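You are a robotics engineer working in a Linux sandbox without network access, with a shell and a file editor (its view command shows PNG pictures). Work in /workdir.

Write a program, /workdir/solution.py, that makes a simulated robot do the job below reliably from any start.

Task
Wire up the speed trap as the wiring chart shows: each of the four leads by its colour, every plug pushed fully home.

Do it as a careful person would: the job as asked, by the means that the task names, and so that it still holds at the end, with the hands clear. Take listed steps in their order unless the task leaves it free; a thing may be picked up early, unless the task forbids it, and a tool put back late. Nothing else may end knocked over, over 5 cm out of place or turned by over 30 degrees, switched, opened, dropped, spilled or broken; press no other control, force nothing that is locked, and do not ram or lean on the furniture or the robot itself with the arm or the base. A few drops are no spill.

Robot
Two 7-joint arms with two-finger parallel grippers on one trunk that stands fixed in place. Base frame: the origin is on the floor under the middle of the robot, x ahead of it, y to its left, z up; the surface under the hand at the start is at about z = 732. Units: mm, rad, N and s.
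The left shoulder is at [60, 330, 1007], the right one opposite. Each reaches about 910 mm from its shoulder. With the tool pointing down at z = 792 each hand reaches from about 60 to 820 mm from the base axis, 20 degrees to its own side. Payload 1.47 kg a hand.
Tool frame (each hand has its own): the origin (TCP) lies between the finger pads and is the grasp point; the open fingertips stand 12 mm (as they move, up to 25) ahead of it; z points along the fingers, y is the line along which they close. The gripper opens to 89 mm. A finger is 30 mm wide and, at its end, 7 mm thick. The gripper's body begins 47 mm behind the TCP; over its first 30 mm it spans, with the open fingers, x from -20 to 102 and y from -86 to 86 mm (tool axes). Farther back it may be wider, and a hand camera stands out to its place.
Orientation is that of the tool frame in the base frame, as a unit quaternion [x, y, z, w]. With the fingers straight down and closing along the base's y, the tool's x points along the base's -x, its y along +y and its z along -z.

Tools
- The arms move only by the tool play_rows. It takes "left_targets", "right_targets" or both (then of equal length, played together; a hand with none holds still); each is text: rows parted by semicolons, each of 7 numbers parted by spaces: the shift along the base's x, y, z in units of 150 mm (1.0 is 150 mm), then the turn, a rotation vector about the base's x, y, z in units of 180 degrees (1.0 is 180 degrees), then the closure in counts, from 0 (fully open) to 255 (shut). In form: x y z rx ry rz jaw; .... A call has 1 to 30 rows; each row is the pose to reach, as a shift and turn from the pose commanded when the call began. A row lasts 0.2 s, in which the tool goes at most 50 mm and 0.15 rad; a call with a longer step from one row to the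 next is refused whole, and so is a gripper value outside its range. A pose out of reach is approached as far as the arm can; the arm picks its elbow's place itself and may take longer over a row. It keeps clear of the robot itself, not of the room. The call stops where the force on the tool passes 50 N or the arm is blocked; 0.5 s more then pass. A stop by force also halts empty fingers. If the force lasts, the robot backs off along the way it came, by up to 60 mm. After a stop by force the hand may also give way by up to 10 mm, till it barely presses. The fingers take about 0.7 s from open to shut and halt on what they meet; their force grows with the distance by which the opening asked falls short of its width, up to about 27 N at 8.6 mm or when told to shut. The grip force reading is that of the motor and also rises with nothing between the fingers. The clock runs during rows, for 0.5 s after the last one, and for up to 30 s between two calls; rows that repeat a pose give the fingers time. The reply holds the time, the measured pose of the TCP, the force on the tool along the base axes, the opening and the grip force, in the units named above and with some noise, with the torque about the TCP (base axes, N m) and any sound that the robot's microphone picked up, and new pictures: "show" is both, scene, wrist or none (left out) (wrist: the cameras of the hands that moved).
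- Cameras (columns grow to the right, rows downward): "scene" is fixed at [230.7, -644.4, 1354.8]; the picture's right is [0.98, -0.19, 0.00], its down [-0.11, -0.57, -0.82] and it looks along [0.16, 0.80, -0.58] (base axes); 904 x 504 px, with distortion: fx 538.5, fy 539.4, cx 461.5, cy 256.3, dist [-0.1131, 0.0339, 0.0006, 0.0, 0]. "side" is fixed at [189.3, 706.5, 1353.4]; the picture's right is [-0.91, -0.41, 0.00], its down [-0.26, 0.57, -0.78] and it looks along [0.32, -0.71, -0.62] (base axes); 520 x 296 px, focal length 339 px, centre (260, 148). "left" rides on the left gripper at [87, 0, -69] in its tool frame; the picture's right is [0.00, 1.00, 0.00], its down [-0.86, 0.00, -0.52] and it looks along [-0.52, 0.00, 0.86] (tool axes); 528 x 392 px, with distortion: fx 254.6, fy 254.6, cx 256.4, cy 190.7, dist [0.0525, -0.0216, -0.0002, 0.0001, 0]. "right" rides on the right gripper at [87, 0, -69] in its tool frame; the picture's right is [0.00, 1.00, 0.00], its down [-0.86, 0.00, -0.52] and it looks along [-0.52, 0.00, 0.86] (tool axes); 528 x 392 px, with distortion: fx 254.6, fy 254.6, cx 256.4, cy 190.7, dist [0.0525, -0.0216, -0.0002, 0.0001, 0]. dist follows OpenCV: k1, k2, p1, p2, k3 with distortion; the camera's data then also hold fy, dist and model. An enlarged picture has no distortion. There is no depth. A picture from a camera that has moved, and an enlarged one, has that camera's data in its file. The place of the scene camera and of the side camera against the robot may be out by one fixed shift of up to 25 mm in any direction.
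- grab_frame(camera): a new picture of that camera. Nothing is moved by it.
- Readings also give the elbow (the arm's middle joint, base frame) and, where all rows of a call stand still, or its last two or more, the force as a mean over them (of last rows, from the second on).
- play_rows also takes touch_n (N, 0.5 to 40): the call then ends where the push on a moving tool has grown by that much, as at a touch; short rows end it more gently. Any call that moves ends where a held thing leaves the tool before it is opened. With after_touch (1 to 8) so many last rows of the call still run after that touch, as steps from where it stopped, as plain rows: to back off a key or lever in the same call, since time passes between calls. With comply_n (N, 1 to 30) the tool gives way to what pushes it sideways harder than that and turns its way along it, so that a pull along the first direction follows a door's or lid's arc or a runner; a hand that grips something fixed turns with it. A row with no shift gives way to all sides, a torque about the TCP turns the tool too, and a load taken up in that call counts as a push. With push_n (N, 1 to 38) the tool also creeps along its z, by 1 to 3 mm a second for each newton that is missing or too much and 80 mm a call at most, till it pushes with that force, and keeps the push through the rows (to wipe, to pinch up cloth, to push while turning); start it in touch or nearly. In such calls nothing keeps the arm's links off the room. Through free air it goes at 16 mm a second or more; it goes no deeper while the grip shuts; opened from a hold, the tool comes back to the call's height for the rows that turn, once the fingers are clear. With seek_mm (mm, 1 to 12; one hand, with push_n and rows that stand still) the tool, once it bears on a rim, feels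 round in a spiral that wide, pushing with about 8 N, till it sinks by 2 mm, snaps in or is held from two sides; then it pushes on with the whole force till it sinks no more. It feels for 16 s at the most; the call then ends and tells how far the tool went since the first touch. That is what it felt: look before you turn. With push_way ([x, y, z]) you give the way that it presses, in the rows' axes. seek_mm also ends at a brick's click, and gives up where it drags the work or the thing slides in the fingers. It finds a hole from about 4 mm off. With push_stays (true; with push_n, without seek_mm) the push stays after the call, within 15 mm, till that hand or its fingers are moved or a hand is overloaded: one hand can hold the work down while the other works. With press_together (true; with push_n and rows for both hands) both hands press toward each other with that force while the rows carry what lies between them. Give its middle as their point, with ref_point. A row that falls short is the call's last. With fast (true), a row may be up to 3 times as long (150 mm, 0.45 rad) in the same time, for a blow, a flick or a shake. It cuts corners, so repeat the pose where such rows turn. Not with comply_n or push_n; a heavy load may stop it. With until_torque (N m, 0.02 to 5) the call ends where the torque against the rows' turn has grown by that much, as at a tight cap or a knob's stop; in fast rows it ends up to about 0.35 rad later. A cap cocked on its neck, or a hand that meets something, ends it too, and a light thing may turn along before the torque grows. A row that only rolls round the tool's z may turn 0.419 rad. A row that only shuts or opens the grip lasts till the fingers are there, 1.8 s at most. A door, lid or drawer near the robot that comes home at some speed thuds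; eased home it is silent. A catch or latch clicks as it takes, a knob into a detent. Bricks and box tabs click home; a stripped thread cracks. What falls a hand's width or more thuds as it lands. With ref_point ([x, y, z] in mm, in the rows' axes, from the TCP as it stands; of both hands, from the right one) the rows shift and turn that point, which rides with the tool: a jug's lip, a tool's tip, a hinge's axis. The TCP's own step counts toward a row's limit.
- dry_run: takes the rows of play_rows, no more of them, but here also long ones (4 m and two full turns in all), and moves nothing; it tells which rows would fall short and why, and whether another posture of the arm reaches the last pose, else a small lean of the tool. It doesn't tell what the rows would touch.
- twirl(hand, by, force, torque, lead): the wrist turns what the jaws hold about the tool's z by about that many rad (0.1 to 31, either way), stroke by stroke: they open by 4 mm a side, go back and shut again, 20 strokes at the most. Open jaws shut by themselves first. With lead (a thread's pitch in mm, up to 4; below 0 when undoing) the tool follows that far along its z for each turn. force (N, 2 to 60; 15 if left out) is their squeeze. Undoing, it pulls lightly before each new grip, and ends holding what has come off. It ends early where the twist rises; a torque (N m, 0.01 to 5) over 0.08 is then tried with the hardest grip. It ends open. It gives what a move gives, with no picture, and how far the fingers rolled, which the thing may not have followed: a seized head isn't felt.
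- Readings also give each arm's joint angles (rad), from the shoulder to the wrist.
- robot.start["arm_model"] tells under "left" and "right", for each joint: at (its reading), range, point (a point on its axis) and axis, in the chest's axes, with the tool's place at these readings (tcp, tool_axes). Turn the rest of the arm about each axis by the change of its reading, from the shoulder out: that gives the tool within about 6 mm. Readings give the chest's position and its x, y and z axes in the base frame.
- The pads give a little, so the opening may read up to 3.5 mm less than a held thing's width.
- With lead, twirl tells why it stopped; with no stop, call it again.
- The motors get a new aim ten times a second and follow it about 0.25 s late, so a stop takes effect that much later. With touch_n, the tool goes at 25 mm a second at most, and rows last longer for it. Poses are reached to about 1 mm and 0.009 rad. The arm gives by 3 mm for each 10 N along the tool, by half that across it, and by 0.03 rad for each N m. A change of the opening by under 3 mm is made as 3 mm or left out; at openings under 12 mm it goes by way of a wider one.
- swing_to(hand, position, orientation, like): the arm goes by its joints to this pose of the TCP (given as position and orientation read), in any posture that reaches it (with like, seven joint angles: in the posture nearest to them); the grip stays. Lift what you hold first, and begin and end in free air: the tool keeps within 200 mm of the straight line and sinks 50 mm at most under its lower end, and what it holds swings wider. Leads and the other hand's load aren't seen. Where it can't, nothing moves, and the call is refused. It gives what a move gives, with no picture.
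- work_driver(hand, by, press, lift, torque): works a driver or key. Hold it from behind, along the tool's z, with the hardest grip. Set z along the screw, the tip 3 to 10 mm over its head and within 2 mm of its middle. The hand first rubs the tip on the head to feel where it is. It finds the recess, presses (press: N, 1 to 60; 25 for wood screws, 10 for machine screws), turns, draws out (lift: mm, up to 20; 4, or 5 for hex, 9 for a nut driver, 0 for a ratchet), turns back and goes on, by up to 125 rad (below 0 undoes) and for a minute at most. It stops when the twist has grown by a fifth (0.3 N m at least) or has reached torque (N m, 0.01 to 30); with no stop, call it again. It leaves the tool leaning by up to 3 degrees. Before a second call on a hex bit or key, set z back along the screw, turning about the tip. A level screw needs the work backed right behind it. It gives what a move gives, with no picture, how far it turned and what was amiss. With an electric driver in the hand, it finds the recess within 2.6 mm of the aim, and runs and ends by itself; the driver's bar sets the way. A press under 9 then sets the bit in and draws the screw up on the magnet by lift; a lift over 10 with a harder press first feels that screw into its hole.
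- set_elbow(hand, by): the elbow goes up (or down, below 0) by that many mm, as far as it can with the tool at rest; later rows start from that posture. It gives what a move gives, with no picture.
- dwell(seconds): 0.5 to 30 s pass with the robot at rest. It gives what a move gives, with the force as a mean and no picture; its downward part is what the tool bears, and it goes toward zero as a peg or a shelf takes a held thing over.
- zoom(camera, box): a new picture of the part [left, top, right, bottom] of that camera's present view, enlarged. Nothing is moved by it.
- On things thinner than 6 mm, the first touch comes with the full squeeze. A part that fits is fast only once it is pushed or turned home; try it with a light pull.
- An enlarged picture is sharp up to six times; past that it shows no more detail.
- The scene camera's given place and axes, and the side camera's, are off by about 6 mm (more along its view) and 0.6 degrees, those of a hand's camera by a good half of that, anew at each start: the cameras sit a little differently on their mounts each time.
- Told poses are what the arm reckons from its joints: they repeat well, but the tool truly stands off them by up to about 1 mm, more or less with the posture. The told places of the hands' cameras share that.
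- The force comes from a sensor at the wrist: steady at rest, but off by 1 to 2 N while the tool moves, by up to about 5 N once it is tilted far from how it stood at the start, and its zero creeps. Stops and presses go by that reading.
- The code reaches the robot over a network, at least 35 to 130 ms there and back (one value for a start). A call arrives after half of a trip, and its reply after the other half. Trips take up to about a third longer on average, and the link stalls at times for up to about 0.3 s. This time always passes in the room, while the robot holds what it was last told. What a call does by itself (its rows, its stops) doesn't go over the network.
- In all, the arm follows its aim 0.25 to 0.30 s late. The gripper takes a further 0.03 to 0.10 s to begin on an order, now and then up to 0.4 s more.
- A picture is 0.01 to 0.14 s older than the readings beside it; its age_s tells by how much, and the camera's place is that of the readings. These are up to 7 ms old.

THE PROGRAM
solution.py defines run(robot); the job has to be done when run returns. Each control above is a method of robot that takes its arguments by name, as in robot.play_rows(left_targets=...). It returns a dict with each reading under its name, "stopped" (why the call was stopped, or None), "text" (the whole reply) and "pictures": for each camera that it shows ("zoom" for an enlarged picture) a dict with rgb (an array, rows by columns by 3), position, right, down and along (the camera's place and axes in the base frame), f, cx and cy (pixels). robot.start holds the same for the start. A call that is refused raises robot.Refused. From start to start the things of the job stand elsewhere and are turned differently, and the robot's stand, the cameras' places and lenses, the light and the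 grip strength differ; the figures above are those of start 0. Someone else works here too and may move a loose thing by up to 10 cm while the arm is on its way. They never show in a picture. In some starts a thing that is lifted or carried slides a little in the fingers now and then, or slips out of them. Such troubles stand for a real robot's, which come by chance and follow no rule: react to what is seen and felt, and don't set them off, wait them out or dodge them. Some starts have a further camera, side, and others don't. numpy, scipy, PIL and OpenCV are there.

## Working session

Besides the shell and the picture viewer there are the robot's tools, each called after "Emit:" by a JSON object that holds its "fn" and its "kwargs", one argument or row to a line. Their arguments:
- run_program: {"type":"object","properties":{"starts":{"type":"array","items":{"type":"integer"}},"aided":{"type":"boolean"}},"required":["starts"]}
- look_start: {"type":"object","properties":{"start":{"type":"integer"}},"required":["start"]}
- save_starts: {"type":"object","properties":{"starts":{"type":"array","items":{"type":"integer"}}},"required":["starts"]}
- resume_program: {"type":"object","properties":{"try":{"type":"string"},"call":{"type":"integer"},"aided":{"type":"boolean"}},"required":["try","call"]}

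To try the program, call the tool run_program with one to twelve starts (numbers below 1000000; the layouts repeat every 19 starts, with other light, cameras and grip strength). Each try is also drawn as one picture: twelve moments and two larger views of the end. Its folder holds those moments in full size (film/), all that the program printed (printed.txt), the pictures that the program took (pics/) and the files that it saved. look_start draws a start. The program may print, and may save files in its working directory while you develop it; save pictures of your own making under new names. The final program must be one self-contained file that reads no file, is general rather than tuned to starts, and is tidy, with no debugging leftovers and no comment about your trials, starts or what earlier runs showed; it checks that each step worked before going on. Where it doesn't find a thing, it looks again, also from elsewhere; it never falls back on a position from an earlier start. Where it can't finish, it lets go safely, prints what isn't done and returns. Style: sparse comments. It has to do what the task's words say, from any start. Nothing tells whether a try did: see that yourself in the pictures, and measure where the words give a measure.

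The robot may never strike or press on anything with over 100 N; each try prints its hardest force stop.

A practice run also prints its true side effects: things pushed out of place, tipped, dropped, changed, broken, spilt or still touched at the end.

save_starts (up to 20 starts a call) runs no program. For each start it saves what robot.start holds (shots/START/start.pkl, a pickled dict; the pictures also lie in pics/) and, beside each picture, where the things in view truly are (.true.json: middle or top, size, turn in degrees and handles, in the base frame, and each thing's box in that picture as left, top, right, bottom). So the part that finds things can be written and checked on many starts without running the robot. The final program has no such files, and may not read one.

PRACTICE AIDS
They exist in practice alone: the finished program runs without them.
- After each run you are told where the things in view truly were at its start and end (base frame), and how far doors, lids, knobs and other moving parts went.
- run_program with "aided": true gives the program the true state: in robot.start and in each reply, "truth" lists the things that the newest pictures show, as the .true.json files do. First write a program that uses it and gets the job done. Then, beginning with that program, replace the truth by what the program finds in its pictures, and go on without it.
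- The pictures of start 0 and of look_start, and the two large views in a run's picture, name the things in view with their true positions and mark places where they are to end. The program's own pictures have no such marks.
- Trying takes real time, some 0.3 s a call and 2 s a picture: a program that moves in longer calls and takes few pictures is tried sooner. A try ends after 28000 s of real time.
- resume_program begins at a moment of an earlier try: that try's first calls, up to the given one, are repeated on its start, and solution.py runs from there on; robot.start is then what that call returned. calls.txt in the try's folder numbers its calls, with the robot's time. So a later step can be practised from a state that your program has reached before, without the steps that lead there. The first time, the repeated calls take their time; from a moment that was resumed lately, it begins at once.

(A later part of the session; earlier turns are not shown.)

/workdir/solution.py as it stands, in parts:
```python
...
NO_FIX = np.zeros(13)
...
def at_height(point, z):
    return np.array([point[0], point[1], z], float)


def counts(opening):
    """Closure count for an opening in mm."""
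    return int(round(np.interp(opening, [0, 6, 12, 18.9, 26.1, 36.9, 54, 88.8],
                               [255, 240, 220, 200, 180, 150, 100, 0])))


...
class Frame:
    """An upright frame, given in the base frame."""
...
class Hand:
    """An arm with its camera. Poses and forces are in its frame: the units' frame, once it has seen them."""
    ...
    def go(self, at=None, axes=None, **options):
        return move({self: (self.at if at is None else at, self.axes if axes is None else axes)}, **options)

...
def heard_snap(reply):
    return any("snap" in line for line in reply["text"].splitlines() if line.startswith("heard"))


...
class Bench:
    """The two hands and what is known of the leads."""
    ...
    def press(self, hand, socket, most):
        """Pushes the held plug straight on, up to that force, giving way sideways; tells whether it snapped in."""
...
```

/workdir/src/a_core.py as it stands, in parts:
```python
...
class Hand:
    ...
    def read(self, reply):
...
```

```bash
cd /workdir && cp final_v1.py solution.py && grep -n "press\|relax\|seat\|bring" runs/033_start671155/calls_log.txt | sed -e 's/stopped in row \([0-9]*\) ([a-z]* hand): the force on the tool changed by as much as was asked[^[]*/TOUCH /' | awk '{t=$1; sub(/^[0-9]*:/,"",t); if (t>500 && t<720) print}' | cut -c1-170
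```

```text
201:528.7 plug_in/bring/carry ('r', [237.3, -137.1, 818.2], [0.3, -0.5, -0.3], 12.4)  
202:536.9 plug_in/bring/carry ('r', [412.2, -67.5, 817.0], [0.0, -0.3, -0.2], 12.4)  
203:539.2 plug_in/bring/carry ('r', [427.3, -68.2, 788.4], [0.1, -0.5, 0.0], 12.4)  
204:541.5 plug_all/plug_in/bring ('r', [435.7, -68.0, 787.5], [-0.1, -0.5, 0.0], 12.4) TOUCH 
205:542.4 plug_in/bring/press ('r', [436.0, -68.1, 787.2], [-2.5, -1.0, -1.7], 12.4)  
206:543.2 plug_in/bring/press ('r', [437.3, -68.4, 787.4], [-3.2, -1.6, -1.1], 12.4)  
207:544.0 plug_in/bring/press ('r', [438.5, -68.1, 787.5], [-6.1, -2.2, 0.5], 12.4)  
208:544.8 plug_in/bring/press ('r', [441.2, -68.4, 787.4], [-4.2, -1.3, -0.6], 12.4)  
209:545.6 plug_in/bring/press ('r', [441.7, -68.4, 787.4], [-6.9, -1.2, 0.6], 12.4)  
210:546.4 plug_in/bring/press ('r', [442.4, -68.2, 787.5], [-8.5, -1.9, 1.8], 12.4)  
211:547.2 plug_in/seat/press ('r', [442.9, -68.3, 787.5], [-10.9, -0.5, 2.7], 12.4)  
212:548.0 plug_in/seat/press ('r', [443.5, -68.3, 787.6], [-13.9, -1.1, 2.1], 12.4)  
213:548.8 plug_in/seat/press ('r', [447.9, -68.4, 787.4], [-10.3, -0.5, 0.5], 12.4)  ['heard: snap']
214:549.6 plug_all/plug_in/seat ('r', [447.9, -68.4, 787.4], [-13.4, -0.7, 1.6], 12.4)  
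215:550.4 plug_in/seat/relax ('r', [447.8, -68.4, 787.3], [-3.0, 1.4, -3.5], 12.4)  
216:551.2 plug_in/seat/relax ('r', [447.7, -68.3, 787.2], [0.9, 1.1, -5.5], 12.4)  
217:552.1 plug_in/seat/relax ('r', [447.7, -68.3, 787.2], [-2.4, -0.6, -2.2], 12.4)  
218:552.9 plug_in/seat/relax ('r', [447.7, -68.3, 787.1], [-1.1, -0.4, -0.9], 12.4)  
219:554.3 plug_all/plug_in/seat ('r', [447.6, -68.3, 787.0], [0.2, -0.5, 0.3], 20.8)  
220:555.7 plug_all/plug_in/seat ('r', [444.0, -68.6, 816.7], [0.0, -0.4, 0.1], 20.8)  
232:592.3 plug_in/bring/carry ('r', [308.1, -211.4, 817.6], [-0.1, -0.5, -0.2], 12.0)  
233:597.9 plug_in/bring/carry ('r', [412.6, -147.8, 816.6], [0.1, -0.2, 0.1], 12.0)  
234:600.1 plug_in/bring/carry ('r', [426.9, -147.7, 789.4], [0.1, -0.5, 0.1], 12.0)  
235:602.3 plug_all/plug_in/bring ('r', [434.9, -148.1, 789.5], [0.0, -1.1, 1.0], 12.0) TOUCH 
236:603.1 plug_in/bring/press ('r', [436.1, -148.3, 789.7], [-2.4, -1.2, 1.0], 12.0)  
237:603.9 plug_in/bring/press ('r', [437.1, -148.2, 789.9], [-4.0, -1.5, 0.0], 12.0)  
238:604.7 plug_in/bring/press ('r', [438.2, -148.4, 789.8], [-6.3, -1.0, 1.9], 12.0)  
239:605.5 plug_in/bring/press ('r', [440.4, -148.2, 789.8], [-6.0, -0.4, 0.0], 12.0)  
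240:606.4 plug_in/bring/press ('r', [440.4, -148.2, 789.8], [-8.4, -0.5, 1.5], 12.0)  
241:607.2 plug_in/bring/press ('r', [440.4, -148.2, 789.9], [-12.3, -1.4, 3.8], 12.0)  
242:608.0 plug_in/seat/press ('r', [440.6, -148.2, 790.0], [-16.2, -0.6, 5.4], 12.0)  
243:608.8 plug_in/seat/press ('r', [440.7, -148.2, 790.1], [-19.6, -0.9, 5.8], 12.0)  
244:609.6 plug_in/seat/press ('r', [441.4, -148.2, 790.0], [-22.2, -1.4, 5.0], 12.0)  
245:610.4 plug_in/seat/press ('r', [441.9, -148.6, 789.9], [-24.0, 0.0, 3.9], 12.0)  
246:611.2 plug_in/seat/press ('r', [442.5, -148.4, 789.7], [-24.9, 0.0, 2.9], 12.0)  
247:612.0 plug_in/seat/press ('r', [442.8, -148.4, 789.6], [-26.0, 0.1, 1.9], 12.0)  
248:612.8 plug_in/seat/relax ('r', [442.5, -148.6, 789.1], [-4.5, 2.1, -9.7], 12.0)  
249:613.6 plug_in/seat/relax ('r', [442.4, -148.5, 789.0], [-4.4, -0.1, -5.3], 12.0)  
250:614.4 plug_in/seat/relax ('r', [442.3, -148.5, 788.8], [-2.8, 0.2, -6.1], 12.0)  
251:615.3 plug_in/seat/relax ('r', [442.2, -148.4, 788.7], [-2.0, -2.0, -4.9], 12.0)  
252:616.1 plug_in/seat/relax ('r', [442.1, -148.3, 788.6], [-1.0, -1.3, -3.6], 12.0)  
253:618.1 plug_all/plug_in/seat ('r', [417.9, -147.5, 789.4], [0.1, -0.3, -0.4], 12.0)  
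269:671.9 plug_in/bring/carry ('r', [306.1, -212.8, 817.5], [0.3, -0.6, 0.0], 12.0)  
270:677.5 plug_in/bring/carry ('r', [412.3, -147.5, 817.5], [0.0, -0.4, 0.3], 12.4)  
271:679.8 plug_in/bring/carry ('r', [427.4, -147.8, 788.5], [0.4, -0.5, 0.0], 12.4)  
272:681.8 plug_all/plug_in/bring ('r', [434.0, -148.0, 789.4], [0.2, -0.7, 0.4], 12.4) TOUCH 
273:682.5 plug_in/bring/press ('r', [433.9, -148.0, 789.3], [-4.2, -1.2, 3.1], 12.4)  
274:683.4 plug_in/bring/press ('r', [434.0, -148.1, 789.5], [-7.5, -0.6, 2.7], 12.4)  
275:684.2 plug_in/bring/press ('r', [434.1, -148.1, 789.6], [-11.6, -1.2, 4.4], 12.0)  
276:685.0 plug_in/bring/relax ('r', [434.8, -148.0, 790.9], [-0.1, -1.0, -1.0], 12.0)  
277:686.0 plug_all/plug_in/bring ('r', [426.4, -148.0, 791.3], [0.2, -0.7, 0.5], 12.0)  
278:687.2 plug_in/bring/carry ('r', [427.7, -147.7, 785.8], [0.0, -0.8, 0.1], 12.0)  
279:689.1 plug_all/plug_in/bring ('r', [433.2, -148.1, 785.3], [-0.5, -0.4, -0.2], 12.0) TOUCH 
280:689.9 plug_in/bring/press ('r', [433.3, -148.0, 785.8], [-3.7, -1.0, 0.9], 12.0)  
281:690.7 plug_in/bring/press ('r', [433.5, -148.1, 785.1], [-7.4, -0.5, 2.3], 12.0)  
282:691.5 plug_in/bring/press ('r', [433.7, -148.1, 785.1], [-11.5, -1.1, 3.6], 12.0)  
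283:692.3 plug_in/bring/relax ('r', [433.3, -147.8, 786.3], [-2.2, -0.8, -1.2], 12.0)  
284:693.1 plug_in/bring/relax ('r', [433.3, -147.8, 786.7], [-2.3, -0.5, -0.7], 12.0)  
285:694.0 plug_in/bring/relax ('r', [433.3, -147.8, 786.7], [-0.9, -0.7, -0.4], 12.0)  
286:695.1 plug_all/plug_in/bring ('r', [424.6, -147.6, 787.1], [0.1, -0.7, -0.2], 12.0)  
287:696.3 plug_in/bring/carry ('r', [427.7, -148.5, 792.1], [0.2, -0.7, -0.5], 12.0)  
288:698.5 plug_all/plug_in/bring ('r', [434.7, -148.1, 790.8], [-0.4, -0.6, -1.1], 12.0) TOUCH 
289:699.2 plug_in/bring/press ('r', [435.4, -148.1, 790.6], [-1.6, -0.4, -2.8], 12.0)  
290:700.1 plug_in/bring/press ('r', [436.8, -148.0, 790.6], [-4.9, -1.4, -1.0], 12.0)  
291:700.9 plug_in/bring/press ('r', [438.1, -148.0, 790.5], [-7.8, -2.5, 2.0], 12.0)  
292:701.7 plug_in/bring/press ('r', [438.2, -148.1, 790.7], [-8.5, -0.8, 0.6], 12.0)  
293:702.5 plug_in/seat/press ('r', [440.4, -148.1, 790.3], [-8.5, -1.1, 0.4], 12.0)  
294:703.3 plug_in/seat/press ('r', [440.5, -148.1, 790.3], [-12.5, -1.3, 2.6], 12.0)  
295:704.1 plug_in/seat/press ('r', [440.6, -148.2, 790.5], [-15.8, -0.3, 2.5], 12.0)  
296:704.9 plug_in/seat/press ('r', [440.7, -148.2, 790.5], [-20.0, -1.6, 4.4], 12.0)  
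297:705.7 plug_in/seat/press ('r', [441.0, -148.2, 790.6], [-22.5, -2.1, 4.0], 12.0)  
298:706.5 plug_in/seat/press ('r', [441.5, -148.3, 790.4], [-24.7, -0.7, 3.2], 12.0)  
299:707.4 plug_in/seat/press ('r', [442.0, -148.4, 790.2], [-25.2, -0.4, 2.2], 12.0)  
300:708.2 plug_in/seat/press ('r', [444.2, -148.2, 789.6], [-23.5, 0.3, -1.1], 12.0)  
301:709.1 plug_in/seat/press ('r', [449.7, -148.0, 788.9], [-16.9, 0.1, -5.2], 12.0)  ['heard: snap']
302:709.9 plug_all/plug_in/seat ('r', [449.7, -148.0, 788.9], [-17.8, 0.2, -4.7], 12.0)  
303:710.7 plug_in/seat/relax ('r', [449.4, -148.0, 788.6], [-2.5, 2.3, -11.1], 12.0)  
304:711.5 plug_in/seat/relax ('r', [449.3, -147.9, 788.4], [-3.8, -0.5, -5.4], 12.0)  
305:712.3 plug_in/seat/relax ('r', [448.9, -148.1, 788.3], [-3.3, -2.5, -3.1], 12.0)  
306:713.1 plug_in/seat/relax ('r', [448.9, -148.2, 788.2], [0.8, -0.6, -6.4], 12.0)  
307:713.9 plug_in/seat/relax ('r', [448.8, -148.2, 788.0], [-0.8, -1.1, -1.6], 12.0)  
308:715.3 plug_all/plug_in/seat ('r', [449.3, -147.9, 788.5], [0.1, -0.7, 0.2], 20.0)  
309:716.8 plug_all/plug_in/seat ('r', [445.4, -147.5, 818.9], [0.3, -0.6, -0.1], 20.0)  
```

```bash
cd /workdir && ls runs | cut -c1-3 | sort | uniq -c | tail -14; grep -n -B22 -A8 -m1 "snap" runs/024_start90584/log.txt | cut -c1-200; grep -n "#DBG" src/e_bench.py | cut -c1-200
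```

```text
      1 018
     12 019
      1 020
     12 021
      8 022
      1 023
     12 024
     12 027
     12 028
      1 029
      1 030
      1 031
      1 032
      2 033
71-    l [-72.5 168.   25.5] off [-0.3  0.8 -0.2] 0.009 w 12.3 27.4 F [ 0.60095014  0.59904835 -0.1       ] j7 -1.426  t 107.8 
72-    l [-72.8 168.8  85. ] off [-0.6  0.   0.7] 0.0 w 12.3 27.2 F [ 0.5006333   0.39920708 -0.9       ] j7 -1.316  t 111.0 
73-    l [-54.  158.1  85. ] off [-0.1 -0.4 -0.3] 0.007 w 12.3 27.6 F [ 4.75448437e-04  2.99999623e-01 -7.00000000e-01] j7 -3.032  t 115.2 
74-    l [-39.  158.1  56.4] off [ 0.1 -0.6 -0.2] 0.002 w 12.3 27.7 F [ 0.29984114 -0.10047532 -0.4       ] j7 -3.06  t 117.5 
75-saved d004_held
76-    l [-21.  158.1  56.4] off [-10.8   0.3   0.2] 0.002 w 12.3 28.2 F [-1.20110787 -0.69809733  0.        ] j7 -3.067 stopped in row 8 (left hand): the force on the tool changed by as much as was a
77-  contact [-8.8  0.3  1.2]
78-    l [-29.8 158.2  56.6] off [-0.8 -0.5 -0.8] 0.005 w 12.3 28.0 F [-1.90142396 -0.8969877  -0.9       ] j7 -3.07  t 120.5 
79-     F [-1.9 -0.9 -0.9] [-7.6 -0.3  0.4]
80-    l [-28.6 157.6  55.6] off [-0.7 -0.   0.1] 0.003 w 12.3 28.1 F [-4.80015245 -0.0923927   1.7       ] j7 -3.068  t 121.3 
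81-     F [-4.8 -0.1  1.7] [-6.3 -0.5  0.3]
82-    l [-27.3 157.5  56. ] off [-1.5  0.  -0.1] 0.004 w 12.3 28.0 F [-6.19999221  0.00982593  0.7       ] j7 -3.068  t 122.2 
83-     F [-6.2  0.   0.7] [-5.8 -0.5  0.5]
84-    l [-26.8 157.6  56. ] off [-0.6  0.3 -0. ] 0.003 w 12.3 28.0 F [-7.90157491 -0.9874786   1.6       ] j7 -3.072  t 123.0 
85-     F [-7.9 -1.   1.6] [-4.4 -0.2  0.6]
86-    l [-25.4 157.6  56.2] off [-1.2  0.1 -0.1] 0.003 w 12.3 27.6 F [-11.10030303  -0.18240816   3.5       ] j7 -3.07  t 123.8 
87-     F [-11.1  -0.2   3.5] [-3.6 -0.3  0.8]
88-  pushed [-3.6 -0.3  0.8] 0.01
89-    l [-24.6 157.7  56.8] off [-1.6  0.  -0.5] 0.004 w 12.3 28.0 F [-13.20061735  -0.37907977   3.3       ] j7 -3.072  t 124.6 
90-     F [-13.2  -0.4   3.3] [-3.2 -0.3  0.9]
91-    l [-24.2 157.7  56.8] off [-1.4 -0.  -1. ] 0.002 w 12.3 28.5 F [-15.00124902  -0.77622657   4.2       ] j7 -3.074  t 125.4 
92-     F [-15.   -0.8   4.2] [-2.6 -0.4  0.5]
93:    l [-23.6 157.5  56.6] off [ 1.8  0.1 -0.4] 0.003 w 12.3 28.1 F [-10.29951162   0.31632335  -0.5       ] j7 -3.072  t 126.2 ['heard: snap']
94-    l [-19.9 157.5  56.2] off [-1.8 -0.1  0. ] 0.004 w 12.3 28.1 F [-15.6988709    0.72488092   2.6       ] j7 -3.072  t 127.1 
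95-  pushed [ 1.3 -0.6  0.8] [-16.   1.   3.] snap
96-    l [-28.3 157.7  56.8] off [ 6.4 -0.1 -0.9] 0.01 w 12.3 28.3 F [-2.49967989  0.20396182 -5.6       ] j7 -3.07  t 127.9 
97-    l [-23.  157.6  54.6] off [ 0.9 -0.1  1.4] 0.004 w 12.3 27.8 F [-1.40158307 -0.99777998 -5.7       ] j7 -3.072  t 128.7 
98-    l [-22.6 157.2  54.5] off [0.5 0.3 1.3] 0.003 w 12.3 27.8 F [-1.20047394 -0.29809783 -4.3       ] j7 -3.072  t 129.5 
99-    l [-22.6 157.5  54.8] off [0.5 0.1 1. ] 0.004 w 12.3 28.0 F [-1.79968077  0.20285244 -0.8       ] j7 -3.07  t 130.3 
100-    l [-22.1 157.5  55.8] off [ 0.  0. -0.] 0.0 w 20.8 0.0 F [-0.09904898  0.60015773  0.1       ] j7 -3.07  t 131.7 
101-    l [-25.1 157.5  85.8] off [-0.5 -0.2 -0.5] 0.0 w 20.8 0.1 F [-0.29984114  0.10047532 -0.1       ] j7 -3.049  t 133.2 
46:    dbg("  seat", socket, [round(out[edge].mean(), 1), round(aside[edge].mean(), 1)], round(scores.max(), 2)) if edge.any() else 0  #DBG
106:        dbg("FELT", hand.name, np.round(at), round(hand.at[2] - TIPS, 1))  #DBG
109:        dbg("frame", hand.name, np.round(hand.frame.origin, 1), round(hand.frame.yaw, 4))  #DBG
122:        dbg_save("survey", views=dbg_views(views), home=self.home, frames=[vars(h.frame) for h in self.hands])  #DBG
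127:            dbg("TROUBLE not home any more", socket) if socket in self.home and likeness < 0.15 else 0  #DBG
128:            dbg("  empty", socket, round(likeness, 2)) if socket not in self.home and likeness > 0.1 else 0  #DBG
137:        dbg_leads(self, seen)  #DBG
175:        dbg_save("close", views=dbg_views(views), plug=vars(end.plug))  #DBG
179:        dbg("  close", np.round(plug.point(-13.0) - middle, 1), np.round(plug.point(-13.0), 1), np.round(plug.way, 2), round(plug.score, 2))  #DBG
191:        dbg("  touch", round(hand.at[2] - TIPS, 1), np.round(hand.at - at, 1))  #DBG
229:            view = hand.zoom_on(hand.at + HELD - 6 * X, 4)  #DBG
230:            dbg_save("held", views=dbg_views([view]), pose=(hand.at, hand.axes), colour=COLOUR_OF[socket])  #DBG
234:            dbg("  contact", np.round(hand.at - hand.sockets[socket] + HELD, 1))  #DBG
236:            dbg("  pushed", np.round(hand.at - hand.sockets[socket] + HELD, 1), round(angle_between(hand.axes, DOWN), 2))  #DBG
250:            dbg("     F", np.round(hand.force, 1), np.round(hand.at - hand.sockets[socket] + HELD, 1))  #DBG
258:        dbg("  pushed", np.round(hand.at - hand.sockets[socket] + HELD, 1), np.round(hand.force), "snap" if snapped else "")  #DBG
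272:            dbg("  caught", 0, 0) if caught else 0  #DBG
284:            dbg("TROUBLE hooked", np.round(hand.force, 1))  #DBG
327:                dbg("LIFT" if shift.opening else "SLIDE", end.socket, shift.hand.name, round(shift.cost), shift.opening, np.round(shift.at), np.round(shift.path).tolist())  #DBG
340:        dbg("  held", hand.opening, 0)  #DBG
350:        dbg("  touch", round(hand.at[2] - at[2], 1))  #DBG
374:            dbg("  room", end.socket, np.round(end.rooms(end.at, end.near)), end.socket in self.blocked)  #DBG
388:                dbg("PLUG", end.socket, hand.name)  #DBG
408:                dbg("TROUBLE", trouble)  #DBG
423:                    dbg_save("seat", views=dbg_views([view]), socket=socket)  #DBG
436:                dbg("RESEAT", socket, gap)  #DBG
```

```bash
cd /workdir && cat > jam.py <<'E'
import glob,re,sys,numpy as np,matplotlib
matplotlib.use('Agg')
import matplotlib.pyplot as plt
num=r'[-+]?\d*\.?\d+(?:e[-+]?\d+)?'
rec=[]
for f in sorted(sum([glob.glob(f'runs/{p}_*/log.txt') for p in sys.argv[1:]],[])):
    cur=None
    for l in open(f):
        if l.startswith('PLUG'): cur=dict(f=f[5:-8],s=l[5:].strip(),F=[],pitch=None,touch=None)
        if cur is None: continue
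        v=lambda: [float(x) for x in re.findall(num,l)]
        if l.startswith('  close'): x=v(); cur['pitch']=x[8]; cur['z']=x[5]
        elif l.startswith('  touch'): cur['touch']=v()[-1]
        elif l.startswith('  contact'): cur['F']=[]; cur['n']=cur.get('n',0)+1
        elif l.startswith('     F'): cur['F'].append(v())
        elif l.startswith('  pushed') and l.count('[')==2:
            cur['snap']='snap' in l; cur['end']=v()[:3]
            if cur['F']: rec.append(cur)
            cur=None
rows=[]
for r in rec:
    F=np.array(r['F']); k=np.nonzero(F[:,0]<-8.5)[0]; k=k[0] if len(k) else len(F)-1
    rows.append((F[k,5],F[k,4],-F[:,0].min(),r['pitch'],r['end'][2],r['snap'],r['n']))
    if -F[:,0].min()>19 or not r['snap']: print(r['f'],r['s'],np.round(rows[-1],2),r['z'],r['touch'],r['end'])
a=np.array(rows,float);print(len(a),'dz',np.percentile(a[:,0],[1,10,50,90,99]),'peak',np.percentile(a[:,2],[10,50,90,99]))
fig,ax=plt.subplots(1,3,figsize=(15,4.5))
ax[0].scatter(a[:,0],a[:,2],s=8);ax[0].set(xlabel='dz',ylabel='peak')
ax[1].scatter(a[:,3],a[:,0],s=8);ax[1].set(xlabel='pitch',ylabel='dz')
ax[2].scatter(a[:,0]-a[:,4],a[:,2],s=8);ax[2].set(xlabel='dz - dz at home',ylabel='peak')
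plt.tight_layout();plt.savefig('jam.png',dpi=80)
E
python jam.py 021 024
```

```text
Traceback (most recent call last):
  File "/workdir/jam.py", line 1, in <module>
    import glob,re,sys,numpy as np,matplotlib
ModuleNotFoundError: No module named 'matplotlib'
```

```bash
cd /workdir && python - <<'E'
s=open('jam.py').read()
s=s.replace(",matplotlib\nmatplotlib.use('Agg')\nimport matplotlib.pyplot as plt","")
s=s[:s.index('fig,ax')]+'''
for lo,hi in ((-9,-1.5),(-1.5,-.5),(-.5,0),(0,.5),(.5,1),(1,1.5),(1.5,2),(2,9)):
    m=(a[:,0]>lo)&(a[:,0]<=hi)
    if m.any(): print(lo,hi,m.sum(),'peak',np.round(np.percentile(a[m,2],[50,100]),1),'pitch',np.round(np.percentile(a[m,3],[0,50,100]),2),'dz end',np.round(np.percentile(a[m,4],[0,50,100]),1))
'''
open('jam.py','w').write(s)
E
python jam.py 021 024
```

```text
021_start580170 trap GATE B right [ 3.1  1.4 23.  -0.1  1.4  1.   2. ] 5.9 0.0 [4.2, 1.6, 1.4]
021_start580170 trap GATE A right [ 1.7   1.1  20.1  -0.05  1.    1.    1.  ] 5.3 1.0 [1.7, 0.9, 1.0]
021_start776015 timer START left [-2.9  0.2 25.6 -0.  -1.7  1.   5. ] 5.7 0.0 [3.4, 0.3, -1.7]
021_start808476 trap GATE B right [-1.3 -0.2 24.3  0.  -0.6  1.   1. ] 7.1 -0.3 [1.8, -0.4, -0.6]
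024_start455722 trap GATE B right [-1.1   0.1  22.4   0.05 -0.2   1.    1.  ] 5.0 0.8 [3.5, -0.0, -0.2]
192 dz [-1.809 -0.8   -0.05   0.6    1.8  ] peak [13.21  14.25  15.3   23.117]
-9 -1.5 5 peak [18.7 25.6] pitch [-0.05 -0.03  0.  ] dz end [-1.7 -1.4 -1.2]
-1.5 -0.5 40 peak [14.1 24.3] pitch [-0.06 -0.03  0.05] dz end [-1.2 -0.6  0. ]
-0.5 0 63 peak [14.4 17.9] pitch [-0.06 -0.03  0.02] dz end [-0.5 -0.2  0.4]
0 0.5 60 peak [14.2 15.5] pitch [-0.05 -0.03  0.  ] dz end [0.  0.3 0.8]
0.5 1 19 peak [14.6 15.8] pitch [-0.04 -0.02  0.01] dz end [0.4 0.8 1.3]
1 1.5 1 peak [12.4 12.4] pitch [-0.01 -0.01 -0.01] dz end [1. 1. 1.]
1.5 2 3 peak [15.2 20.1] pitch [-0.06 -0.05 -0.05] dz end [1.  1.9 2. ]
2 9 1 peak [23. 23.] pitch [-0.1 -0.1 -0.1] dz end [1.4 1.4 1.4]
```

```bash
cd /workdir && grep -n " 616.1 s" runs/033_start671155/calls.txt; cat > probe2.py <<'E'


def run(robot):
    bench = Bench.__new__(Bench)
    hand = Hand.__new__(Hand)
    hand.robot, hand.name, hand.side, hand.jaw = robot, "right", -1, counts(0)
    hand.frame, hand.fix, hand.zero, hand.bias = Frame(), NO_FIX, np.zeros(3), np.zeros(3)
    hand.screws = np.zeros((7, 6))
    def read(reply):
        get = lambda key: reply[f"right_{key}"]
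        hand.told_at = np.array(get("position"), float)
        hand.told_axes = Rotation.from_quat(get("orientation")).as_matrix()
        hand.told_force = np.array(get("contact_force"), float)
        hand.opening = float(get("gripper_width"))
        print(hand.told_at, hand.told_force, get("ft_torque"), heard_snap(reply))
    hand.read = read
    read(robot.start)
    hand.sockets = {"s": np.array([470.0, 0, 768])}
    hand.go(at_height(hand.at, 787.3), hold=1)
    print(bench.press(hand, "s", 26))
E
cat final_v1.py probe2.py > solution.py
```

```text
355:355 616.1 s play_rows
```

Emit:
{"fn": "resume_program", "kwargs": {
  "try": "runs/028_start52525",
  "call": 355
}}

```text
start 52525: the program ran to its end; ended at 596 s after 7 calls; force stops 0; side effects: st yellow lead b is still touched; picture: runs/034_start52525/film.png
truly, at the start (base frame, mm): yellow lead middle [364.0, -123.0, 735.0]; yellow plug middle [394.0, 99.0, 738.0], turned 176.0 degrees; yellow plug middle [331.0, -347.0, 738.0], turned -13.0 degrees; blue lead middle [365.0, -63.0, 735.0]; blue plug middle [316.0, 167.0, 738.0], turned 15.0 degrees; blue plug middle [415.0, -294.0, 738.0], turned 162.0 degrees; red lead middle [363.0, -94.0, 736.0]; red plug middle [444.0, 37.0, 738.0], turned 150.0 degrees; red plug middle [320.0, -239.0, 738.0], turned 0.0 degrees; black lead middle [413.0, 23.0, 736.0]; black plug middle [438.0, 177.0, 738.0], turned -10.0 degrees; black plug middle [403.0, -132.0, 738.0], turned 178.0 degrees; wiring chart middle [782.0, -14.0, 923.0], turned -89.0 degrees
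truly, at the end (base frame, mm): yellow lead middle [319.0, -56.0, 741.0]; yellow plug middle [343.0, 139.0, 738.0], turned 160.0 degrees; yellow plug middle [458.0, -168.0, 767.0], turned 105.0 degrees; blue lead middle [352.0, -74.0, 741.0]; blue plug middle [314.0, 158.0, 738.0], turned 6.0 degrees; blue plug middle [458.0, -248.0, 768.0], turned 102.0 degrees; red lead middle [372.0, -55.0, 757.0]; red plug middle [456.0, -12.0, 768.0], turned -90.0 degrees; red plug middle [456.0, -93.0, 768.0], turned -81.0 degrees; black lead middle [372.0, 182.0, 758.0]; black plug middle [456.0, 230.0, 768.0], turned -89.0 degrees; black plug middle [456.0, 156.0, 768.0], turned -91.0 degrees; scrap tray middle [500.0, -450.0, 746.0], turned -90.0 degrees; new coil middle [360.0, -450.0, 755.0], turned -82.0 degrees; wiring chart middle [782.0, -14.0, 923.0], turned -89.0 degrees
[ 443.7 -167.8  787.1] [-2.5  0.6 -2.9] [-0.06, 0.17, 0.0] False
[ 443.7 -167.8  787.1] [-2.5  0.7 -3. ] [-0.09, 0.19, 0.0] False
[ 443.7 -167.7  787.1] [-4.8  0.3 -1.7] [-0.05, 0.18, -0.01] False
[ 443.7 -167.7  787.1] [-10.4  -0.6   3.1] [-0.08, 0.14, -0.04] False
[ 443.8 -167.7  787.2] [-14.5  -1.2   5. ] [-0.08, 0.17, -0.05] False
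[ 444.7 -167.7  787.4] [-16.2  -0.8   3.9] [-0.08, 0.25, -0.05] False
[ 445.3 -167.6  787.4] [-17.1  -0.5   2.7] [-0.09, 0.33, -0.04] False
[ 449.2 -167.7  787.5] [-13.5  -0.2   1.1] [-0.09, 0.3, -0.03] True
True
```

Emit:
{"fn": "resume_program", "kwargs": {
  "try": "runs/033_start671155",
  "call": 355
}}

```text
start 671155: the program ran to its end; ended at 623 s after 8 calls; force stops 0; side effects: st blue lead b is still touched; picture: runs/035_start671155/film.png
truly, at the start (base frame, mm): yellow lead middle [228.0, 80.0, 735.0]; yellow plug middle [219.0, 308.0, 738.0], turned 9.0 degrees; yellow plug middle [238.0, -148.0, 738.0], turned 21.0 degrees; blue lead middle [394.0, 5.0, 737.0]; blue plug middle [442.0, 234.0, 738.0], turned -2.0 degrees; blue plug middle [344.0, -225.0, 737.0], turned -160.0 degrees; red lead middle [387.0, 32.0, 735.0]; red plug middle [343.0, 181.0, 738.0], turned -169.0 degrees; red plug middle [432.0, -118.0, 738.0], turned 27.0 degrees; black lead middle [421.0, 161.0, 735.0]; black plug middle [397.0, 314.0, 738.0], turned 32.0 degrees; black plug middle [438.0, 6.0, 738.0], turned 169.0 degrees; wiring chart middle [793.0, 95.0, 923.0], turned -90.0 degrees
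truly, at the end (base frame, mm): yellow lead middle [308.0, 73.0, 744.0]; yellow plug middle [221.0, 281.0, 738.0], turned 16.0 degrees; yellow plug middle [458.0, -68.0, 768.0], turned -95.0 degrees; blue lead middle [351.0, 13.0, 745.0]; blue plug middle [377.0, 238.0, 738.0], turned 167.0 degrees; blue plug middle [458.0, -148.0, 769.0], turned -93.0 degrees; red lead middle [372.0, 47.0, 752.0]; red plug middle [456.0, 88.0, 768.0], turned -101.0 degrees; red plug middle [456.0, 7.0, 768.0], turned -88.0 degrees; black lead middle [373.0, 298.0, 752.0]; black plug middle [456.0, 330.0, 768.0], turned 93.0 degrees; black plug middle [456.0, 256.0, 768.0], turned -87.0 degrees; scrap tray middle [500.0, -350.0, 746.0], turned -90.0 degrees; clamp nut middle [464.0, -570.0, 804.0], turned -90.0 degrees; wiring chart middle [793.0, 95.0, 923.0], turned -90.0 degrees; clamp bridge middle [510.0, -570.0, 802.0], turned -90.0 degrees
[ 442.2 -148.1  788.5] [-1.  -1.3 -3.6] [0.02, 0.13, -0.04] False
[ 442.2 -148.2  788.5] [-1.2 -1.2 -0.5] [0.04, 0.06, 0.0] False
[ 442.2 -148.2  788.5] [-5.1 -2.2  2.2] [0.07, 0.02, -0.02] False
[ 442.3 -148.2  788.6] [-8.9 -1.2  3.7] [0.05, 0.05, -0.01] False
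[ 442.6 -148.3  788.6] [-10.9  -0.1   4.8] [0.05, 0.08, 0.03] False
[ 442.7 -148.3  788.8] [-14.   -0.5   4.8] [0.08, 0.1, 0.03] False
[ 443.1 -148.4  789.2] [-16.7  -1.1   4.4] [0.09, 0.16, 0.0] False
[ 444.2 -148.4  788.9] [-19.4  -0.5   5.2] [0.09, 0.2, 0.02] False
[ 448.1 -148.5  788.3] [-12.6   0.   -0.1] [0.08, 0.29, 0.02] True
True
```

```bash
cd /workdir && grep -n -A16 "def seat" src/e_bench.py | cut -c1-170; f=$(grep -l "stopped in row.*hand): \(the force on the tool p\|force\|[^t]\)" runs/021_*/log.txt); echo $f; grep -h "stopped" runs/02[124]_*/log.txt | sed -e 's/.*stopped in row [0-9]* ([a-z]* hand)//' -e 's/ t [0-9].*//' | cut -c1-60 | sort | uniq -c
```

```text
253:    def seat(self, hand, socket, snapped=False):
254-        """Pushes the held plug home and lets go of it, or else draws it out again."""
255-        snapped = snapped or self.press(hand, socket, 26)
256-        if snapped:
257-            hand.go(hand.at + np.clip(0.4 * (hand.force[0] + 15), 0, 4) * X)
258-        dbg("  pushed", np.round(hand.at - hand.sockets[socket] + HELD, 1), np.round(hand.force), "snap" if snapped else "")  #DBG
259-        hand.relax()
260-        if not snapped:
261-            hand.go(hand.at - 24 * X, step=4)
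262-            raise Trouble("the plug didn't go home")
263-        self.home.add(socket)
264-        hand.go(hold=2, opening=GRIP_OPENING)
265-        hand.go(hand.at + 30 * UP - 3 * X, step=10)
266-
267-    def lay_down(self, hand):
268-        at, axes = self.put_back
269-        if np.linalg.norm(hand.at - at) > 10:
runs/021_start776015/log.txt
    768 : the force on the tool changed by as much as was asked; the
      1 : the force on the tool passed its limit at 50 N (the readin
```

```bash
cd /workdir && grep -n -B9 -A5 "passed its limit" runs/021_start776015/log.txt | cut -c1-330; grep -n -A14 "def drag" runs/021_start776015/solution.py | cut -c1-150
```

```text
281-   blue 3.9 432 ([-64, -361, 5], -95, 0.99) ([-26, 106, 7], 82, 0.93)
282-   yellow 4.0 414 ([-243, -299, 6], -89, 1.0) ([-246, 153, 7], 91, 1.0)
283-    l [-149.   368.   288.2] off [1.2 0.3 0. ] 0.004 w 88.7 0.0 F [ 0.70035415  0.09748879 -0.3       ] j7 -2.644  t 364.4 
284-    r [-149.6 -512.1  287.7] off [0.4 0.2 0.2] 0.006 w 88.7 0.0 F [-0.30003828  0.0998851   0.1       ] j7 -2.559  t 364.4 
285-  room timer COIL [ 11. 146.  -1.  99.] False
286-    dry left [-111.  -30.   28.] {}
287-SLIDE timer COIL left 2 0 [-98. -37.  28.] [[-13.0, 7.0, 0.0]]
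288-    l [-97.5 -37.1 165. ] off [-0.6  0.7  0.9] 0.005 w 0.0 23.1 F [ 0.6010721   0.29784616 -0.2       ] j7 -2.368  t 369.1 
289-    l [-97.5 -37.1  50. ] off [ 0.1  0.3 -0.7] 0.004 w 0.0 22.3 F [0.7007128  0.19748815 0.        ] j7 -2.443  t 370.7 
290:    l [-97.5 -37.1  22. ] off [ 0.3 -0.4  6.2] 0.004 w 0.0 0.2 F [-0.29963942  0.10107531  0.4       ] j7 -2.466 stopped in row 11 (left hand): the force on the tool passed its limit at 50 N (the readings are from after the t 373.4 
291-  touch 0.2
292-    l [-110.5  -29.6   28.2] off [ 1.9 -1.6 -0.7] 0.008 w 0.0 0.0 F [ 2.09819323 -0.50752849  4.6       ] j7 -2.452  t 375.0 
293-    l [-108.6  -31.2  180. ] off [-1.3  0.5 -2.4] 0.003 w 0.0 0.1 F [-0.09928205  0.20035737 -0.2       ] j7 -2.349  t 381.6 
294-    l [-194.5    7.7  288.1] off [-0.4 -0.1 -0.5] 0.009 w 88.7 0.2 F [ 0.10107531  0.29963942 -0.2       ] j7 -2.133  t 384.4 
295-    r [-194.5 -307.7  288.1] off [-0.3  0.   0.1] 0.005 w 88.7 0.0 F [ 0.10007659 -0.19996169  0.4       ] j7 -2.403  t 384.4 
1331:    def drag(self, shift):
1332-        hand, at, axes = shift.hand, shift.at, shift.axes
1333-        hand.reach(at + 22 * UP, axes, step=30, hold=1)
1334-        hand.tare()
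1335-        hand.go(at - 6 * UP, axes, step=2.5, touch_n=2.5)
1336-        dbg("  touch", round(hand.at[2] - at[2], 1))  #DBG
1337-        if hand.at[2] > at[2] + 6:
1338-            raise Trouble("the fingertips didn't land on the cable")
1339-        for step in shift.path:
1340-            if hand.go(at_height(at + step, hand.at[2]), axes, step=5, push_n=4, touch_n=2 * SNAG, hold=1)["stopped"]:
1341-                hand.relax()
1342-                raise Trouble("the cable is caught")
1343-
1344-    def effort(self, socket):
1345-        return self.setbacks[socket] + len(self.shifted[socket])
```

```bash
cd /workdir && cat > solution.py <<'E'
def run(robot):
    s = robot.start
    for h in ("left", "right"):
        print(h, s[h + "_position"], s[h + "_contact_force"], s[h + "_gripper_width"], s[h + "_finger_force"])
    print([l for l in s["text"].split("\n") if not l.startswith(("left", "right", "chest"))])
E
sed -n '56,62p;210,218p;416,422p;432,438p' runs/028_start52525/calls.txt | tr '\n' '|'
```

```text
56 95.0 s dry_run|57 97.4 s play_rows|58 99.0 s play_rows|59 103.2 s play_rows|60 106.3 s play_rows|61 113.0 s play_rows|62 115.0 s play_rows|210 362.7 s dry_run|211 365.5 s play_rows|212 367.1 s play_rows|213 371.2 s play_rows|214 376.2 s play_rows|215 377.9 s play_rows|216 378.7 s play_rows|217 385.4 s play_rows|218 387.2 s play_rows|416 694.1 s dry_run|417 696.7 s play_rows|418 698.3 s play_rows|419 702.4 s play_rows|420 705.6 s play_rows|421 712.3 s play_rows|422 715.6 s play_rows|432 728.8 s dry_run|433 731.5 s play_rows|434 733.1 s play_rows|435 737.3 s play_rows|436 739.9 s play_rows|437 746.5 s play_rows|438 749.3 s play_rows|
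```

Emit:
{"fn": "resume_program", "kwargs": {
  "try": "runs/028_start52525",
  "call": 214
}}

```text
start 52525: the program ran to its end; ended at 376 s after 0 calls; force stops 0; side effects: st yellow lead is still touched; st blue lead is still touched; st red lead is still touched; picture: runs/036_start52525/film.png
truly, at the start (base frame, mm): yellow lead middle [364.0, -123.0, 735.0]; yellow plug middle [394.0, 99.0, 738.0], turned 176.0 degrees; yellow plug middle [331.0, -347.0, 738.0], turned -13.0 degrees; blue lead middle [365.0, -63.0, 735.0]; blue plug middle [316.0, 167.0, 738.0], turned 15.0 degrees; blue plug middle [415.0, -294.0, 738.0], turned 162.0 degrees; red lead middle [363.0, -94.0, 736.0]; red plug middle [444.0, 37.0, 738.0], turned 150.0 degrees; red plug middle [320.0, -239.0, 738.0], turned 0.0 degrees; black lead middle [413.0, 23.0, 736.0]; black plug middle [438.0, 177.0, 738.0], turned -10.0 degrees; black plug middle [403.0, -132.0, 738.0], turned 178.0 degrees; wiring chart middle [782.0, -14.0, 923.0], turned -89.0 degrees
truly, at the end (base frame, mm): yellow lead middle [327.0, -101.0, 735.0]; yellow plug middle [337.0, 125.0, 738.0], turned -24.0 degrees; yellow plug middle [330.0, -330.0, 737.0], turned 130.0 degrees; blue lead middle [355.0, -60.0, 735.0]; blue plug middle [313.0, 173.0, 738.0], turned -1.0 degrees; blue plug middle [414.0, -290.0, 738.0], turned -173.0 degrees; red lead middle [358.0, -6.0, 752.0]; red plug middle [381.0, 118.0, 739.0], turned -51.0 degrees; red plug middle [456.0, -93.0, 768.0], turned -78.0 degrees; black lead middle [372.0, 182.0, 758.0]; black plug middle [456.0, 230.0, 768.0], turned -89.0 degrees; black plug middle [456.0, 156.0, 768.0], turned -91.0 degrees;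 new coil middle [360.0, -450.0, 755.0], turned -82.0 degrees; scrap tray middle [500.0, -450.0, 746.0], turned -90.0 degrees; clamp nut middle [464.0, -670.0, 804.0], turned -90.0 degrees; clamp bridge middle [510.0, -670.0, 802.0], turned -90.0 degrees
left [338.5, 81.7, 759.5] [2.2, -1.6, 3.9] 0.0 18.8
right [319.8, -440.1, 1019.9] [0.0, 0.3, -0.1] 88.9 0.1
['clock: 376.2']
```

Emit:
{"fn": "resume_program", "kwargs": {
  "try": "runs/028_start52525",
  "call": 60
}}

```text
start 52525: the program ran to its end; ended at 106 s after 0 calls; force stops 0; side effects: st yellow lead a is still touched; st black lead is still touched; picture: runs/037_start52525/film.png
truly, at the start (base frame, mm): yellow lead middle [364.0, -123.0, 735.0]; yellow plug middle [394.0, 99.0, 738.0], turned 176.0 degrees; yellow plug middle [331.0, -347.0, 738.0], turned -13.0 degrees; blue lead middle [365.0, -63.0, 735.0]; blue plug middle [316.0, 167.0, 738.0], turned 15.0 degrees; blue plug middle [415.0, -294.0, 738.0], turned 162.0 degrees; red lead middle [363.0, -94.0, 736.0]; red plug middle [444.0, 37.0, 738.0], turned 150.0 degrees; red plug middle [320.0, -239.0, 738.0], turned 0.0 degrees; black lead middle [413.0, 23.0, 736.0]; black plug middle [438.0, 177.0, 738.0], turned -10.0 degrees; black plug middle [403.0, -132.0, 738.0], turned 178.0 degrees; wiring chart middle [782.0, -14.0, 923.0], turned -89.0 degrees
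truly, at the end (base frame, mm): yellow lead middle [363.0, -124.0, 735.0]; yellow plug middle [373.0, 94.0, 738.0], turned 16.0 degrees; yellow plug middle [329.0, -347.0, 738.0], turned 164.0 degrees; blue lead middle [365.0, -63.0, 735.0]; blue plug middle [317.0, 167.0, 738.0], turned 17.0 degrees; blue plug middle [415.0, -294.0, 738.0], turned 18.0 degrees; red lead middle [362.0, -94.0, 736.0]; red plug middle [443.0, 38.0, 738.0], turned 141.0 degrees; red plug middle [319.0, -239.0, 738.0], turned 174.0 degrees; black lead middle [394.0, 9.0, 737.0]; black plug middle [374.0, 162.0, 741.0], turned -24.0 degrees; black plug middle [393.0, -146.0, 738.0], turned 177.0 degrees; new coil middle [360.0, -450.0, 755.0], turned -82.0 degrees; scrap tray middle [500.0, -450.0, 746.0], turned -90.0 degrees; clamp nut middle [464.0, -670.0, 804.0], turned -90.0 degrees; clamp bridge middle [510.0, -670.0, 802.0], turned -90.0 degrees
left [377.6, 125.9, 759.4] [2.0, 0.3, 3.5] 0.0 19.3
right [320.6, -439.8, 1019.9] [0.1, -0.1, -0.2] 88.9 0.1
['clock: 106.3']
```

Emit:
{"fn": "resume_program", "kwargs": {
  "try": "runs/028_start52525",
  "call": 216
}}

```text
start 52525: the program ran to its end; ended at 379 s after 0 calls; force stops 0; side effects: st red lead is still touched; picture: runs/038_start52525/film.png
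truly, at the start (base frame, mm): yellow lead middle [364.0, -123.0, 735.0]; yellow plug middle [394.0, 99.0, 738.0], turned 176.0 degrees; yellow plug middle [331.0, -347.0, 738.0], turned -13.0 degrees; blue lead middle [365.0, -63.0, 735.0]; blue plug middle [316.0, 167.0, 738.0], turned 15.0 degrees; blue plug middle [415.0, -294.0, 738.0], turned 162.0 degrees; red lead middle [363.0, -94.0, 736.0]; red plug middle [444.0, 37.0, 738.0], turned 150.0 degrees; red plug middle [320.0, -239.0, 738.0], turned 0.0 degrees; black lead middle [413.0, 23.0, 736.0]; black plug middle [438.0, 177.0, 738.0], turned -10.0 degrees; black plug middle [403.0, -132.0, 738.0], turned 178.0 degrees; wiring chart middle [782.0, -14.0, 923.0], turned -89.0 degrees
truly, at the end (base frame, mm): yellow lead middle [327.0, -101.0, 735.0]; yellow plug middle [338.0, 125.0, 738.0], turned -19.0 degrees; yellow plug middle [331.0, -329.0, 737.0], turned 59.0 degrees; blue lead middle [355.0, -60.0, 735.0]; blue plug middle [313.0, 172.0, 738.0], turned 170.0 degrees; blue plug middle [414.0, -290.0, 738.0], turned -177.0 degrees; red lead middle [361.0, -17.0, 749.0]; red plug middle [380.0, 120.0, 739.0], turned -27.0 degrees; red plug middle [456.0, -93.0, 768.0], turned -79.0 degrees; black lead middle [372.0, 182.0, 758.0]; black plug middle [456.0, 156.0, 768.0], turned -91.0 degrees; new coil middle [360.0, -450.0, 755.0], turned -82.0 degrees; scrap tray middle [500.0, -450.0, 746.0], turned -90.0 degrees; clamp nut middle [464.0, -670.0, 804.0], turned -90.0 degrees; clamp bridge middle [510.0, -670.0, 802.0], turned -90.0 degrees; burnt coil middle [510.0, -670.0, 765.0], turned -90.0 degrees
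left [353.8, 69.5, 759.8] [0.4, -0.6, 0.8] 0.0 18.8
right [319.8, -440.1, 1019.9] [0.1, 0.2, 0.1] 88.9 0.1
['clock: 378.7']
```

Emit:
{"fn": "resume_program", "kwargs": {
  "try": "runs/028_start52525",
  "call": 420
}}

```text
start 52525: the program ran to its end; ended at 706 s after 0 calls; force stops 0; side effects: st yellow lead is still touched; st blue lead is still touched; picture: runs/039_start52525/film.png
truly, at the start (base frame, mm): yellow lead middle [364.0, -123.0, 735.0]; yellow plug middle [394.0, 99.0, 738.0], turned 176.0 degrees; yellow plug middle [331.0, -347.0, 738.0], turned -13.0 degrees; blue lead middle [365.0, -63.0, 735.0]; blue plug middle [316.0, 167.0, 738.0], turned 15.0 degrees; blue plug middle [415.0, -294.0, 738.0], turned 162.0 degrees; red lead middle [363.0, -94.0, 736.0]; red plug middle [444.0, 37.0, 738.0], turned 150.0 degrees; red plug middle [320.0, -239.0, 738.0], turned 0.0 degrees; black lead middle [413.0, 23.0, 736.0]; black plug middle [438.0, 177.0, 738.0], turned -10.0 degrees; black plug middle [403.0, -132.0, 738.0], turned 178.0 degrees; wiring chart middle [782.0, -14.0, 923.0], turned -89.0 degrees
truly, at the end (base frame, mm): yellow lead middle [306.0, -56.0, 742.0]; yellow plug middle [323.0, 130.0, 738.0], turned -43.0 degrees; yellow plug middle [458.0, -168.0, 768.0], turned 97.0 degrees; blue lead middle [324.0, -83.0, 742.0]; blue plug middle [297.0, 139.0, 738.0], turned -26.0 degrees; blue plug middle [458.0, -248.0, 768.0], turned 102.0 degrees; red lead middle [372.0, -55.0, 757.0]; red plug middle [456.0, -12.0, 768.0], turned -90.0 degrees; red plug middle [456.0, -93.0, 768.0], turned -81.0 degrees; black lead middle [372.0, 182.0, 758.0]; black plug middle [456.0, 230.0,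 768.0], turned -89.0 degrees; black plug middle [456.0, 156.0, 768.0], turned -91.0 degrees; new coil middle [360.0, -450.0, 755.0], turned -82.0 degrees; scrap tray middle [500.0, -450.0, 746.0], turned -90.0 degrees; clamp nut middle [464.0, -670.0, 804.0], turned -90.0 degrees; clamp bridge middle [510.0, -670.0, 802.0], turned -90.0 degrees
left [279.3, 39.3, 759.6] [1.7, 1.6, 5.6] 0.0 19.6
right [320.1, -440.0, 1020.1] [0.1, 0.6, 0.0] 88.9 0.1
['clock: 705.9']
```

Emit:
{"fn": "resume_program", "kwargs": {
  "try": "runs/028_start52525",
  "call": 436
}}

```text
start 52525: the program ran to its end; ended at 740 s after 0 calls; force stops 0; side effects: st yellow lead is still touched; st blue lead is still touched; picture: runs/040_start52525/film.png
truly, at the start (base frame, mm): yellow lead middle [364.0, -123.0, 735.0]; yellow plug middle [394.0, 99.0, 738.0], turned 176.0 degrees; yellow plug middle [331.0, -347.0, 738.0], turned -13.0 degrees; blue lead middle [365.0, -63.0, 735.0]; blue plug middle [316.0, 167.0, 738.0], turned 15.0 degrees; blue plug middle [415.0, -294.0, 738.0], turned 162.0 degrees; red lead middle [363.0, -94.0, 736.0]; red plug middle [444.0, 37.0, 738.0], turned 150.0 degrees; red plug middle [320.0, -239.0, 738.0], turned 0.0 degrees; black lead middle [413.0, 23.0, 736.0]; black plug middle [438.0, 177.0, 738.0], turned -10.0 degrees; black plug middle [403.0, -132.0, 738.0], turned 178.0 degrees; wiring chart middle [782.0, -14.0, 923.0], turned -89.0 degrees
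truly, at the end (base frame, mm): yellow lead middle [292.0, -61.0, 742.0]; yellow plug middle [295.0, 116.0, 738.0], turned -48.0 degrees; yellow plug middle [458.0, -168.0, 768.0], turned 96.0 degrees; blue lead middle [310.0, -92.0, 742.0]; blue plug middle [458.0, -248.0, 768.0], turned 103.0 degrees; red lead middle [372.0, -55.0, 757.0]; red plug middle [456.0, -12.0, 768.0], turned -90.0 degrees; red plug middle [456.0, -93.0, 768.0], turned -81.0 degrees; black lead middle [372.0, 182.0, 758.0]; black plug middle [456.0, 230.0, 768.0], turned -89.0 degrees; black plug middle [456.0, 156.0, 768.0], turned -91.0 degrees; new coil middle [360.0, -450.0, 755.0], turned -82.0 degrees; scrap tray middle [500.0, -450.0, 746.0], turned -90.0 degrees; clamp nut middle [464.0, -670.0, 804.0], turned -90.0 degrees; clamp bridge middle [510.0, -670.0, 802.0], turned -90.0 degrees; burnt coil middle [510.0, -670.0, 765.0], turned -90.0 degrees
left [246.1, 23.7, 759.6] [1.8, -0.6, 3.7] 0.0 15.2
right [319.8, -439.9, 1019.3] [0.0, 0.6, -0.1] 88.9 0.1
['clock: 740.1']
```

Emit:
{"fn": "resume_program", "kwargs": {
  "try": "runs/028_start52525",
  "call": 540
}}

```text
start 52525: the program ran to its end; ended at 930 s after 0 calls; force stops 1, the hardest at 50 N; side effects: none; picture: runs/041_start52525/film.png
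truly, at the start (base frame, mm): yellow lead middle [364.0, -123.0, 735.0]; yellow plug middle [394.0, 99.0, 738.0], turned 176.0 degrees; yellow plug middle [331.0, -347.0, 738.0], turned -13.0 degrees; blue lead middle [365.0, -63.0, 735.0]; blue plug middle [316.0, 167.0, 738.0], turned 15.0 degrees; blue plug middle [415.0, -294.0, 738.0], turned 162.0 degrees; red lead middle [363.0, -94.0, 736.0]; red plug middle [444.0, 37.0, 738.0], turned 150.0 degrees; red plug middle [320.0, -239.0, 738.0], turned 0.0 degrees; black lead middle [413.0, 23.0, 736.0]; black plug middle [438.0, 177.0, 738.0], turned -10.0 degrees; black plug middle [403.0, -132.0, 738.0], turned 178.0 degrees; wiring chart middle [782.0, -14.0, 923.0], turned -89.0 degrees
truly, at the end (base frame, mm): yellow lead middle [351.0, -50.0, 749.0]; yellow plug middle [458.0, 72.0, 768.0], turned -93.0 degrees; yellow plug middle [458.0, -168.0, 768.0], turned 95.0 degrees; blue lead middle [343.0, -114.0, 741.0]; blue plug middle [332.0, 87.0, 738.0], turned -145.0 degrees; blue plug middle [458.0, -248.0, 768.0], turned 104.0 degrees; red lead middle [373.0, -57.0, 754.0]; red plug middle [456.0, -12.0, 768.0], turned -90.0 degrees; red plug middle [456.0, -93.0, 768.0], turned -83.0 degrees; black lead middle [372.0, 182.0, 758.0]; black plug middle [456.0, 230.0, 768.0], turned -89.0 degrees; black plug middle [456.0, 156.0, 768.0], turned -91.0 degrees; new coil middle [360.0, -450.0, 755.0], turned -82.0 degrees; scrap tray middle [500.0, -450.0, 746.0], turned -90.0 degrees; wiring chart middle [782.0, -14.0, 923.0], turned -89.0 degrees; clamp nut middle [464.0, -670.0, 804.0], turned -90.0 degrees
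left [450.9, 72.1, 785.6] [0.2, -0.1, 1.0] 20.2 0.0
right [319.8, -440.3, 1019.3] [-0.1, 0.7, -0.4] 88.9 0.0
['clock: 929.8', 'stops so far: 1, the hardest at 50 N']
```

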